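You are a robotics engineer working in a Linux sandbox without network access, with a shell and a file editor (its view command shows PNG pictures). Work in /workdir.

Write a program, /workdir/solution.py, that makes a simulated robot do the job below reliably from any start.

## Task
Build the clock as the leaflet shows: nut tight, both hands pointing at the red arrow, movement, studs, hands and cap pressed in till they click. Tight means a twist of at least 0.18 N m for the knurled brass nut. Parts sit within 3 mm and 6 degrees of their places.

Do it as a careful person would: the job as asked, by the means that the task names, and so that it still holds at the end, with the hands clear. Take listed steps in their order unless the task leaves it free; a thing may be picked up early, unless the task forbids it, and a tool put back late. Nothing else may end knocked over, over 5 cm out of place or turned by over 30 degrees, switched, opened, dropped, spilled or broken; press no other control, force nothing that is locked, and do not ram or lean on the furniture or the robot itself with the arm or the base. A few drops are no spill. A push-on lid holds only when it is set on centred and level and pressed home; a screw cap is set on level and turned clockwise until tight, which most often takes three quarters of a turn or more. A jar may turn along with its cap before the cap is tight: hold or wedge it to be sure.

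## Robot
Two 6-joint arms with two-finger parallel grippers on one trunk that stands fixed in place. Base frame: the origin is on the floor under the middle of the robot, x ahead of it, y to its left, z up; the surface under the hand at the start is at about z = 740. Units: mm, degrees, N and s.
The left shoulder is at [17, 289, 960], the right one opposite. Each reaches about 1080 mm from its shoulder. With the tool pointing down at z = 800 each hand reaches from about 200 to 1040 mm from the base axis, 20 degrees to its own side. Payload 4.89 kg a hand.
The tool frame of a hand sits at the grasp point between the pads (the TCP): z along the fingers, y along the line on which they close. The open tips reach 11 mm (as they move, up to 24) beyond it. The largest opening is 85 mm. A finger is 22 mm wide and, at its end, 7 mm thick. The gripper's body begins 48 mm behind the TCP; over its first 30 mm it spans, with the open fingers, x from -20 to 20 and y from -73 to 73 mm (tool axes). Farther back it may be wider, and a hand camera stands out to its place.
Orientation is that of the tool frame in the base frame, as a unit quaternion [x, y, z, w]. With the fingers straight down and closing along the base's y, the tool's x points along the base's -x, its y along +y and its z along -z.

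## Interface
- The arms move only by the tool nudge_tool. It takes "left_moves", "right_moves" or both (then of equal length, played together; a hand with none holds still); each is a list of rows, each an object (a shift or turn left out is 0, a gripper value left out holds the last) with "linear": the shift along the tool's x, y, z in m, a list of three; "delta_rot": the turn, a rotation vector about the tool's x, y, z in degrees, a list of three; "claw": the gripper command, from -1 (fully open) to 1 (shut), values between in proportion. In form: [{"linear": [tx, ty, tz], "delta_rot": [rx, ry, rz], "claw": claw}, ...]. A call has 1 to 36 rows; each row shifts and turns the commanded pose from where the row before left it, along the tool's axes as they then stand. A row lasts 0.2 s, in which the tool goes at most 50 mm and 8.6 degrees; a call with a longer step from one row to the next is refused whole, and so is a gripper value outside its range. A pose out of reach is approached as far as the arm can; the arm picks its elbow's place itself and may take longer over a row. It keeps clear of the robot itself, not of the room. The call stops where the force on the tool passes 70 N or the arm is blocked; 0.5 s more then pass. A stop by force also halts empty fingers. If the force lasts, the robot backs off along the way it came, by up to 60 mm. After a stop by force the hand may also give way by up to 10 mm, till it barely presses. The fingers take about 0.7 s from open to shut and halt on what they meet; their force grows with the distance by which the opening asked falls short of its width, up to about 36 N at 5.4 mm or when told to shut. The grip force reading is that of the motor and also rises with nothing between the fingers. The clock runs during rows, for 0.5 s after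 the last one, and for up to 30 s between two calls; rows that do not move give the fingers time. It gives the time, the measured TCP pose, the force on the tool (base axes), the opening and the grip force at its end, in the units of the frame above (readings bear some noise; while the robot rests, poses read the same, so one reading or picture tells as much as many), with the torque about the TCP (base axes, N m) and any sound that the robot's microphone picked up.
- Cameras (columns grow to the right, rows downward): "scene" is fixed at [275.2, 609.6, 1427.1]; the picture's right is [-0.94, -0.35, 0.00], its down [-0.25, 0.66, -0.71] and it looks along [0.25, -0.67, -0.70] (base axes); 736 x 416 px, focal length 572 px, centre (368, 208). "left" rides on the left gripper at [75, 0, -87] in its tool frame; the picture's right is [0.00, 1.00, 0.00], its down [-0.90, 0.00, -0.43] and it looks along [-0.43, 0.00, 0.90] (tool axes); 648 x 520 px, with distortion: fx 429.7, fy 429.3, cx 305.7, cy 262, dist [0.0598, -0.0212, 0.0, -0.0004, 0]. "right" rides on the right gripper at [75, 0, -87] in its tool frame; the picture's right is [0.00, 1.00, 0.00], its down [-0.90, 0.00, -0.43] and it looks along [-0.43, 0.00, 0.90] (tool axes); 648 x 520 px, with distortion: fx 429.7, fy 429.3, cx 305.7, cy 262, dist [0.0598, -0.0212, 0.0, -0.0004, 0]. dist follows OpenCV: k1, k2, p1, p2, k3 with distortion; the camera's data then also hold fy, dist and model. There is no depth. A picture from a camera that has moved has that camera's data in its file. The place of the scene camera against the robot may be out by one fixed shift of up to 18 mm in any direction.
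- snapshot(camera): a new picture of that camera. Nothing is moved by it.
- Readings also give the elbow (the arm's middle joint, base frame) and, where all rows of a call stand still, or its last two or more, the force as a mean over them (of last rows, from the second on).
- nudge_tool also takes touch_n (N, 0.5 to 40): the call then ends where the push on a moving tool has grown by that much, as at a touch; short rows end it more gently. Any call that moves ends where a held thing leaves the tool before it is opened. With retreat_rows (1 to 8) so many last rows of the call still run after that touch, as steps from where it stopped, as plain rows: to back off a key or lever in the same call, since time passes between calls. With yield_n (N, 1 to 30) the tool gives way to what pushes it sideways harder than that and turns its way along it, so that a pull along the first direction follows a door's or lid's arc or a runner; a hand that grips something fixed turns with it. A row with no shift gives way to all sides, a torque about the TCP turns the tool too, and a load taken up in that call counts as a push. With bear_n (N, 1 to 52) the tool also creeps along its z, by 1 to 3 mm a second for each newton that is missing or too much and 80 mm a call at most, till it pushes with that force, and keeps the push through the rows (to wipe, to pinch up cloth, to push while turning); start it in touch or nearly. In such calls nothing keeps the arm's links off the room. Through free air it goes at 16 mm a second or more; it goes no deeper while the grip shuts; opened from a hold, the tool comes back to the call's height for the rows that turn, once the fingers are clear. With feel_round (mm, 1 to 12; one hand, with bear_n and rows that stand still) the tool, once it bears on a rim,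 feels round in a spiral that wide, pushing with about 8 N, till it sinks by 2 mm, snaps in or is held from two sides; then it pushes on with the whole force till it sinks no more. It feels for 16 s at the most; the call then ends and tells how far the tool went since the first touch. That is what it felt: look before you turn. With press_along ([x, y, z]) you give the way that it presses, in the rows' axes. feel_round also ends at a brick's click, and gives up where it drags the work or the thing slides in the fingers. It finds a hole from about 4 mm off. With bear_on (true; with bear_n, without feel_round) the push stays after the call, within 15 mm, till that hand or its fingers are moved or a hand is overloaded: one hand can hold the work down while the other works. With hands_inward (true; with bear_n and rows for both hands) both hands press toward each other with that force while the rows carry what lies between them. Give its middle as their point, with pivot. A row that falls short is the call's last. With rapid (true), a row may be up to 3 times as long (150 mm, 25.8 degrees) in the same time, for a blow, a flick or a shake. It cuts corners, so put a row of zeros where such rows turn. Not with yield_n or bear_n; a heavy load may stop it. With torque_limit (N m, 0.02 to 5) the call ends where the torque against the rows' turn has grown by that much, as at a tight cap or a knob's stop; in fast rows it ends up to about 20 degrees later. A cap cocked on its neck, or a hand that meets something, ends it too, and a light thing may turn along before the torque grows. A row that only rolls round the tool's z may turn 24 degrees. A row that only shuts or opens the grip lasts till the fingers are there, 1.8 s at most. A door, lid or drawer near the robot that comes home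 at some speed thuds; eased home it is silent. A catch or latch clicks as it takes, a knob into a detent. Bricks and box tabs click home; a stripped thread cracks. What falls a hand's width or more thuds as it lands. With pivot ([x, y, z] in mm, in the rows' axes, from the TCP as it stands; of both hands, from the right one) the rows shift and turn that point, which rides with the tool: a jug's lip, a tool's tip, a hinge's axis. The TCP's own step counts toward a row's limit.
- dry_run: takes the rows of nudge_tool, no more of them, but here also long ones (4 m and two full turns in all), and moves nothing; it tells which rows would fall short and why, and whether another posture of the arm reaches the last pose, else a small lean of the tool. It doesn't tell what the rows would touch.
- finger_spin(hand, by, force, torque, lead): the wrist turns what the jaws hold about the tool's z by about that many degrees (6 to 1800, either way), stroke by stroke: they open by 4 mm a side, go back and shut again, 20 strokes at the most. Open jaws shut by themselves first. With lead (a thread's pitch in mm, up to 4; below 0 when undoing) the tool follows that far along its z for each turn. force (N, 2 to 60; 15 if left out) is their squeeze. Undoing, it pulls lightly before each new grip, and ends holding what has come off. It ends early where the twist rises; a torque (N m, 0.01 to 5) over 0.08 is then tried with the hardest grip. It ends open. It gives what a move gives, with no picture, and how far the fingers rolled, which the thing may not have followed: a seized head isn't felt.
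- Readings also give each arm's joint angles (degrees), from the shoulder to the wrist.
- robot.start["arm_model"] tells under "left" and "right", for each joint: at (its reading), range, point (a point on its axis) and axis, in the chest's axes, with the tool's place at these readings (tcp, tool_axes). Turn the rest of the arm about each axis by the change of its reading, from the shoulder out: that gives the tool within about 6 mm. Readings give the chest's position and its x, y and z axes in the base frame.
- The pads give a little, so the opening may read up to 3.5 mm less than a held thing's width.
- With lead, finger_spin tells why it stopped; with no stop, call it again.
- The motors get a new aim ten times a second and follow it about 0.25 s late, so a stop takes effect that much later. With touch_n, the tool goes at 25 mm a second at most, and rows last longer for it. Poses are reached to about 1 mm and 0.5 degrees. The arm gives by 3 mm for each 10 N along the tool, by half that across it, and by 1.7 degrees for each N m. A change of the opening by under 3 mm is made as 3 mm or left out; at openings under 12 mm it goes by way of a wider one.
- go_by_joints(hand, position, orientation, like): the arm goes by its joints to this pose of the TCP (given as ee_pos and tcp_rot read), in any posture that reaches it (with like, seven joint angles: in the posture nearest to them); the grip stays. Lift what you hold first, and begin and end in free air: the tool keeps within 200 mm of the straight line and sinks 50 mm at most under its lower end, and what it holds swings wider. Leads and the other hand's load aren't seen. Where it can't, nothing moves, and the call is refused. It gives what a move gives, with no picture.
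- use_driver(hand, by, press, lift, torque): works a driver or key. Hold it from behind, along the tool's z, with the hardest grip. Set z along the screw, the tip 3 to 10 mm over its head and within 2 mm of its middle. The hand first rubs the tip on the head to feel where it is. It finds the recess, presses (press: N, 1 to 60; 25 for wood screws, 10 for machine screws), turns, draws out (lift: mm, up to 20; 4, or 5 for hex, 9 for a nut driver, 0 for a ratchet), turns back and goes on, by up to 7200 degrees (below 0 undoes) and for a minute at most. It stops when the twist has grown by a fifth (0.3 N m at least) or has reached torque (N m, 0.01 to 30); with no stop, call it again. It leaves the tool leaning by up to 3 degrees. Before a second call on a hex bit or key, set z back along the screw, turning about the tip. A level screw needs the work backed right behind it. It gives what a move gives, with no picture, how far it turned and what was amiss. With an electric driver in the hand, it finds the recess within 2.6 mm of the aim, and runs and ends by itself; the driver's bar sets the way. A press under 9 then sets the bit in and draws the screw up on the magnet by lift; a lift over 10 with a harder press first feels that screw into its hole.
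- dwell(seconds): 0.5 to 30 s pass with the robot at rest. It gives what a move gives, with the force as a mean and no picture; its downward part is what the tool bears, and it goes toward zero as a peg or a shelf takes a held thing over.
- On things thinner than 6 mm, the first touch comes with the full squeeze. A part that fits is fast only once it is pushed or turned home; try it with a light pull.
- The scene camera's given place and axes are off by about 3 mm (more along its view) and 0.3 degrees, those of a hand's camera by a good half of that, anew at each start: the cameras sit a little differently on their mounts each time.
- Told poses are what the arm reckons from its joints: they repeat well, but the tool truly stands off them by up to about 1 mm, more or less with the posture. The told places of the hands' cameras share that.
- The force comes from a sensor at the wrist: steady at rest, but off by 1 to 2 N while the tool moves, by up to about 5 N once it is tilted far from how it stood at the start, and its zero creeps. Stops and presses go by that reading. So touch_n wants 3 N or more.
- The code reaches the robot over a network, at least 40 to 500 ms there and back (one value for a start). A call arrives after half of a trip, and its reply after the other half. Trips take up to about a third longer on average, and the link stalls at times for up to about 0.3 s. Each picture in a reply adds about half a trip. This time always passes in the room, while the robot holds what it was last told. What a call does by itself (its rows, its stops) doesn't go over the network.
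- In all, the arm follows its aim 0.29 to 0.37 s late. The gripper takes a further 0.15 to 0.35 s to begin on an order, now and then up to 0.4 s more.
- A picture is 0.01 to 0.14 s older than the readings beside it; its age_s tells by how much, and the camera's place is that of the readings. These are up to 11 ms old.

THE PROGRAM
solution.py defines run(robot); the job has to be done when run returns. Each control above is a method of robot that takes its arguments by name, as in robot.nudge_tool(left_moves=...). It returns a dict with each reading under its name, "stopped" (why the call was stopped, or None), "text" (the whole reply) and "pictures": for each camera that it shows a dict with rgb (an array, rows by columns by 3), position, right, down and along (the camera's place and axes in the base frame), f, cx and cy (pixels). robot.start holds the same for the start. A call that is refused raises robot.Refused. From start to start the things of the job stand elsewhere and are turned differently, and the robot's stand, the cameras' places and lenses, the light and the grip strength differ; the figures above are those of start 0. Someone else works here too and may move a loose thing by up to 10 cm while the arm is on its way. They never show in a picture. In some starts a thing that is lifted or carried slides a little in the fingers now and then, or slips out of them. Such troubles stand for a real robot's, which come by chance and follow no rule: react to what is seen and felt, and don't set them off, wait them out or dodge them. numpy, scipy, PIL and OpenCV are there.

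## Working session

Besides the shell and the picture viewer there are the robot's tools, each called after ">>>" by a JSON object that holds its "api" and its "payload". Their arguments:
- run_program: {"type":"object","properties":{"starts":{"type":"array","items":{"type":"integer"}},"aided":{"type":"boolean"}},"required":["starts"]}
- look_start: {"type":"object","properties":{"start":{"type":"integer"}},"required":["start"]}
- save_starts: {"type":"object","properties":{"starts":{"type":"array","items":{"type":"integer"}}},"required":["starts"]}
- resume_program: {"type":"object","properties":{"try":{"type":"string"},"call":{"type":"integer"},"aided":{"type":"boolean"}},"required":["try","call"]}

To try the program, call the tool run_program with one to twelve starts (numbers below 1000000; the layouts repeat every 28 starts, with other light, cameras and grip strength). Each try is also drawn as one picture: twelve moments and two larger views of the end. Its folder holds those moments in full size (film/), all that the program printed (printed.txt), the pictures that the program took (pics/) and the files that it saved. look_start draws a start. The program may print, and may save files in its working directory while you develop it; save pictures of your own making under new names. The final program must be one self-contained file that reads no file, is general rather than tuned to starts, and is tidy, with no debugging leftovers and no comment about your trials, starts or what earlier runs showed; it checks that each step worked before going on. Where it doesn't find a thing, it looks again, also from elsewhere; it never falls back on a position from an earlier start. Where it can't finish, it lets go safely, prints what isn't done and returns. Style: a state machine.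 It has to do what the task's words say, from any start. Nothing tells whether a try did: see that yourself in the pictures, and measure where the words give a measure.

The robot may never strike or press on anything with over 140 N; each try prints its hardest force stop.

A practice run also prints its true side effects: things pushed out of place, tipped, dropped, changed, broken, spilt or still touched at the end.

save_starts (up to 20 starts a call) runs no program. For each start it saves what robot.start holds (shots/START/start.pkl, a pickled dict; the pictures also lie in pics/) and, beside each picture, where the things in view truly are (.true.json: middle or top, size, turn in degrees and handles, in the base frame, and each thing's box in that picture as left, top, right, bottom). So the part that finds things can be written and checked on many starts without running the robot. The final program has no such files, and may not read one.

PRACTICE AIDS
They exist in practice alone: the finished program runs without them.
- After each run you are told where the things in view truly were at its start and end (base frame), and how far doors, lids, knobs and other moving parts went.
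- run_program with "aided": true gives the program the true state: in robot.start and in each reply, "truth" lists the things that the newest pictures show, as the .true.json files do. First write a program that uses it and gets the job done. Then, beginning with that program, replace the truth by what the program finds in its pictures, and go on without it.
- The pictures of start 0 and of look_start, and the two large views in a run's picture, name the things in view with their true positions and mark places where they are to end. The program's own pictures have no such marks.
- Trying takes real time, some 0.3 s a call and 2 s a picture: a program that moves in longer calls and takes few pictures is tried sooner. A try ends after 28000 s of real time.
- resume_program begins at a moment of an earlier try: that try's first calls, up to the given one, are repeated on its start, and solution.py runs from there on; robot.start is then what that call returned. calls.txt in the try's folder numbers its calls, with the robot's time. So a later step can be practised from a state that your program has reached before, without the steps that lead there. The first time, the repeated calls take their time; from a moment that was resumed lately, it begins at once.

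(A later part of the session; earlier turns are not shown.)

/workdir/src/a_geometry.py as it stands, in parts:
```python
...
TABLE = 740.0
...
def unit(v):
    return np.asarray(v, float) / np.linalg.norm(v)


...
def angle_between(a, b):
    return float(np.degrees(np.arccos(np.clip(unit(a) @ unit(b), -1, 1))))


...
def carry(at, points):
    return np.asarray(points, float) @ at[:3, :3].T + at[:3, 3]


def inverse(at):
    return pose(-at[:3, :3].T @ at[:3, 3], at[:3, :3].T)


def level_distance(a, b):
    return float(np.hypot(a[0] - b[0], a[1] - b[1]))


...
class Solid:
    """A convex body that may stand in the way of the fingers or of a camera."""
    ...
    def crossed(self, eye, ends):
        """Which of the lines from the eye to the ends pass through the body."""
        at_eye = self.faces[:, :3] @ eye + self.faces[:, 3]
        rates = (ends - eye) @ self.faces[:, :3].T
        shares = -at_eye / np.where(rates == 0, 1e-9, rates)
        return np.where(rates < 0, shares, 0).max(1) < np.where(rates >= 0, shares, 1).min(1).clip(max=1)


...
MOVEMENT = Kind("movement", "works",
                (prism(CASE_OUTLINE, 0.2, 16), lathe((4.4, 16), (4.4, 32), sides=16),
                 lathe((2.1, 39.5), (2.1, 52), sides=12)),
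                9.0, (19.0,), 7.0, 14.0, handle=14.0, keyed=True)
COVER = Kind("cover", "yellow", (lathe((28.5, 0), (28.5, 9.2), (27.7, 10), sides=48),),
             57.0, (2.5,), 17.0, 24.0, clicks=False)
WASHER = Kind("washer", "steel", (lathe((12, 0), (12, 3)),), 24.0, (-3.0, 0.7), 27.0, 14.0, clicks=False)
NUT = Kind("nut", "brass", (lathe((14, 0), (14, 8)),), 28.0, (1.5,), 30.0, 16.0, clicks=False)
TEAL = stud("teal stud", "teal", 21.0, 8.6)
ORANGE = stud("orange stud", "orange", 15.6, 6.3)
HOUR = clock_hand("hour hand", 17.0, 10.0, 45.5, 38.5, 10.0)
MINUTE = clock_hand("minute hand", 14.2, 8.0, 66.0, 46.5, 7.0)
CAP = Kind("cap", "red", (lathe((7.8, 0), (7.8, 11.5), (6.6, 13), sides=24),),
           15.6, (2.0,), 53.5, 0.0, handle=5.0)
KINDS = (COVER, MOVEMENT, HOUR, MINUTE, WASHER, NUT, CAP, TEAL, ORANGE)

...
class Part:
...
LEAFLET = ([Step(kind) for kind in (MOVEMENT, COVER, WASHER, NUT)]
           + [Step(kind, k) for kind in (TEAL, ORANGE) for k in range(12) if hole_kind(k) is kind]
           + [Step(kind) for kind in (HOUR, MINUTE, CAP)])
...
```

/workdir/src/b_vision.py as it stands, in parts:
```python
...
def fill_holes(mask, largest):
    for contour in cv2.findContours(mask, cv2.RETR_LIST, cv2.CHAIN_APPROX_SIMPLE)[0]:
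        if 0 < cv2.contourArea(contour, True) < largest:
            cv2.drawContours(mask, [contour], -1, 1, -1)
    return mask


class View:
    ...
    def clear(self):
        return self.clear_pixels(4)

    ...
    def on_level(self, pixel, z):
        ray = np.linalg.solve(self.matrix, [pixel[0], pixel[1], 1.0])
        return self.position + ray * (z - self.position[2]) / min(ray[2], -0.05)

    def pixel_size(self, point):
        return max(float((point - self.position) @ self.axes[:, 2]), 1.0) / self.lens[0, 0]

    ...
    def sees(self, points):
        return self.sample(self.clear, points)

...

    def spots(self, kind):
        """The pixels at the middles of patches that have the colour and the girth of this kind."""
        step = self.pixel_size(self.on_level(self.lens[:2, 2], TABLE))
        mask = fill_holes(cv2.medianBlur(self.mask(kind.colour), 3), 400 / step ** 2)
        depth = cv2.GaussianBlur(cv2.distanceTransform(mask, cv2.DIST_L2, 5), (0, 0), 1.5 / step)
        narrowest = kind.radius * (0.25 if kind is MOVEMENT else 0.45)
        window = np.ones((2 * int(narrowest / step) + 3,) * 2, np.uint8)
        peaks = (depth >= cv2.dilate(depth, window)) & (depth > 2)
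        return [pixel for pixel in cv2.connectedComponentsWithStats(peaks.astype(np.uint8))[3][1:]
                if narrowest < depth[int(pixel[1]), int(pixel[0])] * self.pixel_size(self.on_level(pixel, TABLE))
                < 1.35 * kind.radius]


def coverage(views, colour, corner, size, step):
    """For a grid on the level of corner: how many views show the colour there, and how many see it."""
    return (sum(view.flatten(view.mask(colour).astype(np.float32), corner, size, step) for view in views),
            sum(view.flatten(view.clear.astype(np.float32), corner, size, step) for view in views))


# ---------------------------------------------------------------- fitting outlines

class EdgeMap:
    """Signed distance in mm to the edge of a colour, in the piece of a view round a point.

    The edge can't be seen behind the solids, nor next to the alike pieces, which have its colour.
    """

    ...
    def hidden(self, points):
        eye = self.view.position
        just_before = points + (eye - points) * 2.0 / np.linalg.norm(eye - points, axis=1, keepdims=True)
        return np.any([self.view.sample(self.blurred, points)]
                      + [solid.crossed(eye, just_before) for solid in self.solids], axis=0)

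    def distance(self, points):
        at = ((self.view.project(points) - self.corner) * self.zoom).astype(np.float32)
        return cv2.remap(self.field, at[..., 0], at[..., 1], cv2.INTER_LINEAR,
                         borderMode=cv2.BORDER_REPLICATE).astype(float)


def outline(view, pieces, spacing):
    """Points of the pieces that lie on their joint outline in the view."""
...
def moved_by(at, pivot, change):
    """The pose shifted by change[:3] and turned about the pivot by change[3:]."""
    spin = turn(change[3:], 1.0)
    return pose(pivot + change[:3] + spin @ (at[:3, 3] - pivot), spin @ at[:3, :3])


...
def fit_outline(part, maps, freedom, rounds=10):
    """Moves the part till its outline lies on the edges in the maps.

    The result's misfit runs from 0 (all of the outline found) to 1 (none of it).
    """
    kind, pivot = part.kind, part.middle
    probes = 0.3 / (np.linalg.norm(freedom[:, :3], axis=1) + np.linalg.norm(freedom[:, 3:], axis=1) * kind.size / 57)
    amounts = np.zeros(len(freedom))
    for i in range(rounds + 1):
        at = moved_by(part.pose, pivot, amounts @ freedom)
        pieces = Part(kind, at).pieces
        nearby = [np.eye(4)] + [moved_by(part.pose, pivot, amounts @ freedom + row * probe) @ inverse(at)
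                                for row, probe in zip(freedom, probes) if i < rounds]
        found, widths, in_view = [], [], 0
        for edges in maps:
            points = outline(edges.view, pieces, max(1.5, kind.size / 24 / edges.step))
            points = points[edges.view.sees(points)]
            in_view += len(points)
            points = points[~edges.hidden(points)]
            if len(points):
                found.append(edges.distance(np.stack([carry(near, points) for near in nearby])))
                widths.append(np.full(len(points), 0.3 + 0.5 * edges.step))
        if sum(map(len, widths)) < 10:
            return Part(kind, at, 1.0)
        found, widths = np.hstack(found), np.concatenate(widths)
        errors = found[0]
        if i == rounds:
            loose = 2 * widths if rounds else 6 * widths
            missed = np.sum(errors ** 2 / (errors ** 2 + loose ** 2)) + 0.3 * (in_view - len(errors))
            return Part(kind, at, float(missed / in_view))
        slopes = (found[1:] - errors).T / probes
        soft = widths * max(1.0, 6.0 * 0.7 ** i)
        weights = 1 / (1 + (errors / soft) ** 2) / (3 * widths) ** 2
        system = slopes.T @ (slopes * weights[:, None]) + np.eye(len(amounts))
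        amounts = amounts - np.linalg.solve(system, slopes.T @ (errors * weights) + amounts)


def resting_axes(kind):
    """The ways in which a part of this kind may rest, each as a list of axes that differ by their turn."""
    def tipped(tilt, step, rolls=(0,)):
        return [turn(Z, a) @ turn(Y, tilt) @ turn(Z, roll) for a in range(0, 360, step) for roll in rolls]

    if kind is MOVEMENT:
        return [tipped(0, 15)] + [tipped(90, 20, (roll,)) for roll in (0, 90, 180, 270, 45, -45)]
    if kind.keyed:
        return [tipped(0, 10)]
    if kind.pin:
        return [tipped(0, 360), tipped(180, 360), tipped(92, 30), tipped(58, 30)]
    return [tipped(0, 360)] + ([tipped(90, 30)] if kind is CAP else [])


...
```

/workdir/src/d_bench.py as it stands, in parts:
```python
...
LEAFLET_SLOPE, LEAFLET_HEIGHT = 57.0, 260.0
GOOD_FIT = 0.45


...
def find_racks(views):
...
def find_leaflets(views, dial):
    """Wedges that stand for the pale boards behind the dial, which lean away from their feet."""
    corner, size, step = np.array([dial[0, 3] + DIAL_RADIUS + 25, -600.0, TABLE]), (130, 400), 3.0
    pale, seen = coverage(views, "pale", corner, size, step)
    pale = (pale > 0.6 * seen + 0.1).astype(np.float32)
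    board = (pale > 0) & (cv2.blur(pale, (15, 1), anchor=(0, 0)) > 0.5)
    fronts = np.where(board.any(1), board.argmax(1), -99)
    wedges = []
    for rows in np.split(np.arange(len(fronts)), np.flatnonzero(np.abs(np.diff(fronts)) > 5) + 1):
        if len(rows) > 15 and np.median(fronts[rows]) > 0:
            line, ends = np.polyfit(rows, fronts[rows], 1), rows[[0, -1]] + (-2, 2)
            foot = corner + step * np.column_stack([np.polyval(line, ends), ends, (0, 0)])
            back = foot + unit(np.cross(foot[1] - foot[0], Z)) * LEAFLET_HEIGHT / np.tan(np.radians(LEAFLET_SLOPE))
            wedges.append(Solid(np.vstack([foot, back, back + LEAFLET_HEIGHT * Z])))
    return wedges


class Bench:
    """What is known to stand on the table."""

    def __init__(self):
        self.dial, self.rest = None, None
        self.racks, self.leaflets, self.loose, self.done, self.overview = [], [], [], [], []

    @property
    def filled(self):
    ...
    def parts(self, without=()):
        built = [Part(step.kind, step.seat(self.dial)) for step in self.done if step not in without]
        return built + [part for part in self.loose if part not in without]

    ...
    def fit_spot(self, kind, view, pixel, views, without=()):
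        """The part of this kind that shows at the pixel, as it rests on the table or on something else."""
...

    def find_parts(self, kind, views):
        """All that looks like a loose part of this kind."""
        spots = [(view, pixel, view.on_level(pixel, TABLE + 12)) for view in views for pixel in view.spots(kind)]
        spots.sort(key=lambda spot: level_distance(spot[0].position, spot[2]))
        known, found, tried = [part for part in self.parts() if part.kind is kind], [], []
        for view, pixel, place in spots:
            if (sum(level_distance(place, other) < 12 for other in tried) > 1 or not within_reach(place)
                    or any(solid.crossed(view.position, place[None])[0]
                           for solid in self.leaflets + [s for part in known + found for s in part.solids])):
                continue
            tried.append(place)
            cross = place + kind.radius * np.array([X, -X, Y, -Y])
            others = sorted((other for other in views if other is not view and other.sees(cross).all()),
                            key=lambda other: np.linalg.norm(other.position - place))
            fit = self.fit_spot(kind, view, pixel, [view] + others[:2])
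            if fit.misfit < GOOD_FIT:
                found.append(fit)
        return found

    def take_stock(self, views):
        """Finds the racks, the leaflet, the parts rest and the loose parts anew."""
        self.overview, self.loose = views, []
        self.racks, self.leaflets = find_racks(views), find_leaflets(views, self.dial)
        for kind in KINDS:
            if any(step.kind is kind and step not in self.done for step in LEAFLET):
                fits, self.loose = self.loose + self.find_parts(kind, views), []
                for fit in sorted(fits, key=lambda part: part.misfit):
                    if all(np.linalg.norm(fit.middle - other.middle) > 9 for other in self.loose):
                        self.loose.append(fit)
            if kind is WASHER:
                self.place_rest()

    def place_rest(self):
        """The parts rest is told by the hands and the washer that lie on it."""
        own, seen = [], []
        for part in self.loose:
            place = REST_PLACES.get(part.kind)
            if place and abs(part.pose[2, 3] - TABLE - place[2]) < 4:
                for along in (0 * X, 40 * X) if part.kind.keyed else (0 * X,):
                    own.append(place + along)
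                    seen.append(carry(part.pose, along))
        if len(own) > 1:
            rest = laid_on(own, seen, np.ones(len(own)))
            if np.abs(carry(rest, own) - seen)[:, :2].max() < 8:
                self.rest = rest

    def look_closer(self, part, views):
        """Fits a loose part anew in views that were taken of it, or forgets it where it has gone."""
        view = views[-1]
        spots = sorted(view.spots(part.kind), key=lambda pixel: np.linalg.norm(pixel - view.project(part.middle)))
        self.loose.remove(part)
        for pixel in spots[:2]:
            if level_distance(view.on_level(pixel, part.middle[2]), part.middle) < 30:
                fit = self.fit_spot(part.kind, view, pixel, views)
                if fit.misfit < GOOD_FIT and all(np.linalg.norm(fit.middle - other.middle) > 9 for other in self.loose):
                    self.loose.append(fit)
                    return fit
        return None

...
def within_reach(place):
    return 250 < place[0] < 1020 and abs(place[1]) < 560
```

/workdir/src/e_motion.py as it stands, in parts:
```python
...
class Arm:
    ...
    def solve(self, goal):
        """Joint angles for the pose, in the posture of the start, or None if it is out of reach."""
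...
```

View /workdir/v/m.png

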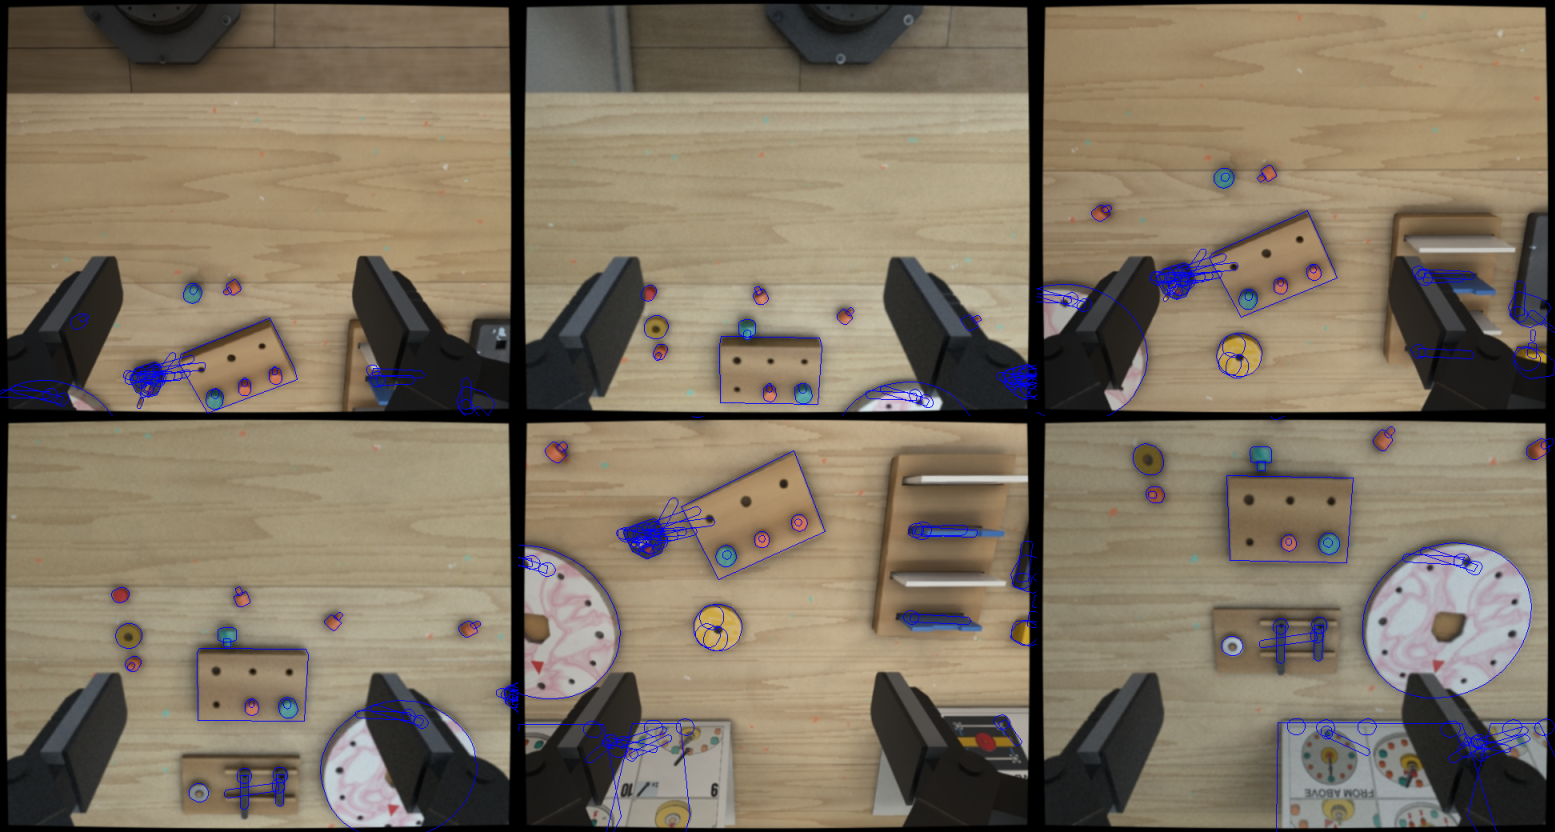

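```bash
cd /workdir && python3 - <<'E'
p='/workdir/src/b_vision.py'; s=open(p).read()
old=s[s.index('    def spots(self, kind):'):s.index('def coverage(')]
new='''    def spots(self, kind):
        """The pixels at the middles of whole patches that have the colour, girth and length of this kind."""
        step = self.pixel_size(self.on_level(self.lens[:2, 2], TABLE))
        mask = fill_holes(cv2.medianBlur(self.mask(kind.colour), 3), 400 / step ** 2)
        depth = cv2.GaussianBlur(cv2.distanceTransform(mask, cv2.DIST_L2, 5), (0, 0), 1.5 / step)
        narrowest = kind.radius * (0.25 if kind is MOVEMENT else 0.45)
        peaks = depth >= cv2.dilate(depth, np.ones((2 * int(narrowest / step) + 3,) * 2, np.uint8))
        length = np.ptp(kind.points, axis=0).max()
        shortest, longest = (0.85, 1.16) if kind in (HOUR, MINUTE) else (0.6, 2.6 if kind.pin else 1.6)
        cut_off = cv2.dilate(1 - self.clear.astype(np.uint8), np.ones((5, 5), np.uint8)) > 0
        count, labels, boxes, _ = cv2.connectedComponentsWithStats(mask)
        for label in range(1, count):
            x, y, w, h, area = boxes[label]
            patch = labels[y:y + h, x:x + w] == label
            if area * step ** 2 < narrowest ** 2 or cut_off[y:y + h, x:x + w][patch].any():
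                continue
            hull = cv2.convexHull(cv2.findNonZero(patch.astype(np.uint8)))[:, 0] + (x, y)
            rim = np.float32([self.on_level(pixel, TABLE + 12)[:2] for pixel in hull])
            inner = depth[y:y + h, x:x + w] * patch
            girth = inner.max() * self.pixel_size(self.on_level((x + w / 2, y + h / 2), TABLE + 12))
            if narrowest < girth < 1.35 * kind.radius and shortest < 2 * cv2.minEnclosingCircle(rim)[1] / length < longest:
                tops = peaks[y:y + h, x:x + w] & (inner >= (0.75 if kind.pin else 1.0) * inner.max())
                yield from cv2.connectedComponentsWithStats(tops.astype(np.uint8))[3][1:] + (x, y)


'''
s=s.replace(old,new)
old=s[s.index('    kind, pivot = part.kind, part.middle\n    probes'):s.index('def resting_axes')]
new='''    kind, pivot = part.kind, part.middle
    probes = 0.3 / (np.linalg.norm(freedom[:, :3], axis=1) + np.linalg.norm(freedom[:, 3:], axis=1) * kind.size / 57)
    amounts, swell = np.zeros(len(freedom)), 0.0
    for i in range(rounds + 1):
        at = moved_by(part.pose, pivot, amounts @ freedom)
        pieces = Part(kind, at).pieces
        nearby = [np.eye(4)] + [moved_by(part.pose, pivot, amounts @ freedom + row * probe) @ inverse(at)
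                                for row, probe in zip(freedom, probes) if i < rounds]
        found, widths, in_view = [], [], 0
        for edges in maps:
            points = outline(edges.view, pieces, max(1.5, kind.size / 24 / edges.step))
            points = points[edges.view.sees(points)]
            in_view += len(points)
            points = points[~edges.hidden(points)]
            if len(points):
                found.append(edges.distance(np.stack([carry(near, points) for near in nearby])))
                widths.append(np.full(len(points), 0.3 + 0.5 * edges.step))
        if sum(map(len, widths)) < 10:
            return Part(kind, at, 1.0)
        found, widths = np.hstack(found), np.concatenate(widths)
        errors = found[0] + swell * widths
        if i == rounds:
            loose = 2 * widths if rounds else 6 * widths
            missed = np.sum(errors ** 2 / (errors ** 2 + loose ** 2)) + 0.4 * (in_view - len(errors))
            return Part(kind, at, float(missed / in_view + 0.05 * swell ** 2))
        slopes = np.column_stack([(found[1:] - found[0]).T / probes, widths])
        soft = widths * max(1.0, 6.0 * 0.7 ** i)
        weights = 1 / (1 + (errors / soft) ** 2) / (3 * widths) ** 2
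        stiffness = np.append(np.ones(len(amounts)), 4.0)
        system = slopes.T @ (slopes * weights[:, None]) + np.diag(stiffness)
        change = np.linalg.solve(system, slopes.T @ (errors * weights) + stiffness * np.append(amounts, swell))
        amounts, swell = amounts - change[:-1], float(np.clip(swell - change[-1], -1, 1))


'''
s=s.replace(old,new)
s=s.replace('''    """Moves the part till its outline lies on the edges in the maps.

''','''    """Moves the part till its outline lies on the edges in the maps, which blur may have swollen a little.

''')
open(p,'w').write(s)

p='/workdir/src/d_bench.py'; s=open(p).read()
old=s[s.index('    pale, seen = coverage(views, "pale", corner, size, step)\n    pale = (pale'):s.index('class Bench')]
new='''    (pale, seen), (wood, _) = (coverage(views, colour, corner, size, step) for colour in ("pale", "wood"))
    board = (pale > 0.5 * seen + 0.1) & (cv2.blur(np.float32(wood > 0.5 * seen + 0.1), (25, 1), anchor=(0, 0)) < 0.25)
    rows = np.flatnonzero(board.any(1) & ~board[:, 0])
    fronts, wedges = board.argmax(1), []
    while len(rows) > 20:
        lines = [(slope, fronts[row] - slope * row) for row in rows[::3] for slope in np.linspace(-0.3, 0.3, 21)]
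        on_line = max((rows[np.abs(np.polyval(line, rows) - fronts[rows]) < 1.6] for line in lines), key=len)
        on_line = max(np.split(on_line, np.flatnonzero(np.diff(on_line) > 25) + 1), key=len)
        if len(on_line) < 20:
            break
        ends = on_line[[0, -1]] + (-2, 2)
        foot = corner + step * np.column_stack([np.polyval(np.polyfit(on_line, fronts[on_line], 1), ends), ends, (0, 0)])
        back = foot + unit(np.cross(foot[1] - foot[0], Z)) * LEAFLET_HEIGHT / np.tan(np.radians(LEAFLET_SLOPE))
        wedges.append(Solid(np.vstack([foot, back, back + LEAFLET_HEIGHT * Z])))
        rows = rows[(rows < ends[0]) | (rows > ends[1])]
    return wedges


'''
s=s.replace(old,new)
old=s[s.index('    def find_parts(self'):s.index('    def place_rest')]
new='''    def find_parts(self, kind, views):
        """All that looks like a loose part of this kind, the likeliest first."""
        spots = [(view, pixel, view.on_level(pixel, TABLE + 12)) for view in views for pixel in view.spots(kind)]
        spots.sort(key=lambda spot: level_distance(spot[0].position, spot[2]))
        known, found, tried = [part for part in self.parts() if part.kind in LOOKALIKES.get(kind, (kind,))], [], []
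        for view, pixel, place in spots:
            taken = self.leaflets + [solid for part in known + found for solid in part.solids]
            if (sum(level_distance(place, other) < 12 for other in tried) > 1 or not within_reach(place)
                    or any(solid.crossed(view.position, view.on_level(pixel, TABLE)[None])[0] for solid in taken)):
                continue
            tried.append(place)
            cross = place + kind.size * np.array([X, -X, Y, -Y])
            others = sorted((other for other in views if other.sees(cross).all()
                             and angle_between(other.position - place, view.position - place) > 12),
                            key=lambda other: np.linalg.norm(other.position - place))
            fit = self.fit_spot(kind, view, pixel, [view] + others[:1])
            if fit.misfit < GOOD_FIT and self.has_room_for(fit, found):
                found.append(fit)
        return sorted(found, key=lambda part: part.misfit + 0.2 * sum(
            other.kind is kind and level_distance(other.middle, part.middle) < 12 for other in self.mirages))

    def has_room_for(self, part, others=()):
        return all(np.linalg.norm(part.middle - other.middle) > 9 for other in self.loose + list(others))

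    def take_stock(self, views):
        """Finds the racks, the leaflet, the parts rest and the loose parts anew."""
        self.overview, self.loose = views, []
        self.racks, self.leaflets = find_racks(views), find_leaflets(views, self.dial)
        for kind in KINDS:
            needed = sum(step.kind is kind and step not in self.done for step in LEAFLET)
            self.loose += self.find_parts(kind, views)[:needed] if needed else []
        self.place_rest()

'''
s=s.replace(old,new)
s=s.replace('''                if fit.misfit < GOOD_FIT and all(np.linalg.norm(fit.middle - other.middle) > 9 for other in self.loose):
                    self.loose.append(fit)
                    return fit
        return None''','''                if fit.misfit < GOOD_FIT and self.has_room_for(fit):
                    self.loose.append(fit)
                    return fit
        self.mirages.append(part)
        return None''')
s=s.replace("GOOD_FIT = 0.45\n","GOOD_FIT = 0.5\nLOOKALIKES = {MOVEMENT: (MOVEMENT, COVER), NUT: (NUT, COVER, MOVEMENT), WASHER: (WASHER, TEAL),\n              HOUR: (HOUR, MOVEMENT), MINUTE: (MINUTE, HOUR, MOVEMENT)}\n")
s=s.replace("self.racks, self.leaflets, self.loose, self.done, self.overview = [], [], [], [], []","self.racks, self.leaflets, self.overview = [], [], []\n        self.loose, self.mirages, self.done = [], [], []")
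open(p,'w').write(s)
p='/workdir/src/a_geometry.py'; s=open(p).read()
s=s.replace("KINDS = (COVER, MOVEMENT, HOUR, MINUTE, WASHER, NUT, CAP, TEAL, ORANGE)","KINDS = (COVER, MOVEMENT, TEAL, ORANGE, CAP, NUT, HOUR, MINUTE, WASHER)")
open(p,'w').write(s)
E
python3 sv.py 022_start0 022_start23 022_start27 022_start16
```

```text
start 0 t 11.2 racks [([562.0, 180.0], 90), ([562.0, -219.0], 90)] rest [ 700. -240.] leaf [[[830.0, -249.0], [797.0, 177.0]], [[1047.0, 180.0], [1054.0, 405.0]], [[1053.0, -420.0], [1050.0, -246.0]], [[803.0, 402.0], [803.0, 549.0]]]
   19 cov(690,269,5 t0 m0.09 d1) mov(723,138,18 t90 m0.25 d1) tea(583,138,27 t180 m0.08 d7 WRONG t0) tea(488,-285,10 t0 m0.09 d0) tea(582,-177,28 t180 m0.13 d8 WRONG t0) tea(454,75,10 t0 m0.21 d1) ora(473,233,8 t92 m0.04 d1) ora(557,289,8 t92 m0.06 d2) ora(540,-220,28 t180 m0.06 d8 WRONG t0) ora(624,187,8 t92 m0.06 d2) ora(498,138,8 t92 m0.07 d2) ora(582,-219,28 t180 m0.07 d8 WRONG t0) ora(436,-141,10 t180 m0.12 d0) ora(615,-258,8 t92 m0.13 d2) cap(678,-348,6 t0 m0.10) nut(403,-306,4 t0 m0.02) hou(682,-193,19 t0 m0.15) min(666,437,3 t0 m0.17) was(709,-290,19 t0 m0.06 d1)
start 23 t 9.6 racks [([610.0, 230.0], 90), ([611.0, -177.0], 90)] rest [ 738. -152.] leaf [[[879.0, -201.0], [859.0, 228.0]], [[856.0, 447.0], [855.0, 561.0]]]
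   19 cov(707,292,5 t0 m0.09 d1) mov(776,47,17 t90 m0.39 d4) tea(461,-168,10 t0 m0.08 d1) tea(632,-136,28 t180 m0.12 d8 WRONG t0) tea(551,250,11 t92 m0.13 d1) tea(632,188,28 t180 m0.19 d8 WRONG t0) ora(632,-178,28 t180 m0.04 d8 WRONG t0) ora(507,211,7 t92 m0.07 d1) ora(546,-151,9 t180 m0.07 d2) ora(529,302,8 t92 m0.09 d1) ora(664,-225,10 t180 m0.10 d2) ora(514,-121,6 t92 m0.11 d2) ora(673,233,7 t92 m0.12 d1) ora(637,333,7 t92 m0.13 d1) cap(715,-350,7 t0 m0.05) nut(495,-215,4 t0 m0.04) hou(726,-103,17 t6 m0.14) min(740,-145,4 t0 m0.10) was(740,-204,19 t0 m0.05 d2)
start 27 t 9.1 racks [([705.0, 169.0], 96), ([717.0, -269.0], 88)] rest [ 847. -271.] leaf [[[935.0, -336.0], [966.0, 102.0]], [[957.0, 516.0], [957.0, 588.0]]]
   19 cov(839,243,4 t0 m0.08 d1) mov(858,94,17 t90 m0.34 d3) tea(741,-227,27 t180 m0.06 d7 WRONG t0) tea(686,168,19 t0 m0.09 d1) tea(569,-334,10 t0 m0.10 d1) tea(621,-47,10 t0 m0.16 d2) ora(699,-348,10 t180 m0.05 d1) ora(728,172,19 t0 m0.07 d1) ora(739,-270,20 t0 m0.08 d1) ora(724,213,20 t0 m0.08 d1) ora(645,-248,8 t92 m0.10 d1) ora(651,235,7 t92 m0.15 d2) ora(599,-211,7 t92 m0.15 d1) ora(645,-2,8 t92 m0.17 d1) cap(740,-417,6 t0 m0.07) nut(593,-399,4 t0 m0.05) hou(836,-221,20 t0 m0.22) min(849,-266,19 t0 m0.20) was(849,-322,19 t0 m0.09 d2)
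start 16 t 9.4 racks [([711.0, 224.0], 114), ([714.0, -222.0], 89)] rest [ 856. -236.] leaf [[[978.0, -204.0], [976.0, 192.0]], [[957.0, 513.0], [957.0, 594.0]]]
   19 cov(837,179,5 t0 m0.06 d1) mov(731,103,26 t0 m0.25 d4) tea(748,194,20 t0 m0.06 d1) tea(737,-180,20 t0 m0.09 d1) tea(605,170,10 t0 m0.13 d1) tea(656,-250,11 t92 m0.14 d1) ora(731,233,20 t0 m0.02 d1) ora(715,271,20 t0 m0.03 d1) ora(736,-222,20 t0 m0.04 d1) ora(689,-361,10 t180 m0.04 d2) ora(609,-234,8 t92 m0.06 d1) ora(601,218,8 t92 m0.06 d2) ora(646,27,8 t92 m0.07 d1) ora(637,-129,8 t92 m0.07 d1) cap(607,-370,6 t0 m0.07) nut(655,-365,4 t0 m0.08) hou(847,-186,19 t0 m0.19) min(858,-231,19 t0 m0.19) was(855,-288,19 t0 m0.10 d1)
```

```bash
cd /workdir; ls; wc -l src/*; cat build.sh
```

```text
__pycache__
base.py
build.sh
cam.py
dev.py
e1.py
exp
fix0left.pkl
kin.py
lg.py
mont.py
om.py
pics
runs
shots
solution.py
src
start0
sv.py
t.py
tab.py
v
  326 src/a_geometry.py
  299 src/b_vision.py
  140 src/c_dial.py
  202 src/d_bench.py
  215 src/e_motion.py
  229 src/f_plans.py
  114 src/g_job.py
   57 src/z_dev.py
 1582 total
#!/bin/bash
# build.sh [extra files]: dev build (RES="run call" replays a log first); build.sh final: without the harness
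cd /workdir
if [ "$1" = final ]; then cat src/[a-y]*.py > solution.py; else cat src/[a-y]*.py "$@" src/z_dev.py > solution.py; fi
if [ -n "$RES" ]; then set -- $RES; sed -i "s/^_RESUME = None/_RESUME = ('$1', $2)/" solution.py; fi
python3 -m py_compile solution.py
```

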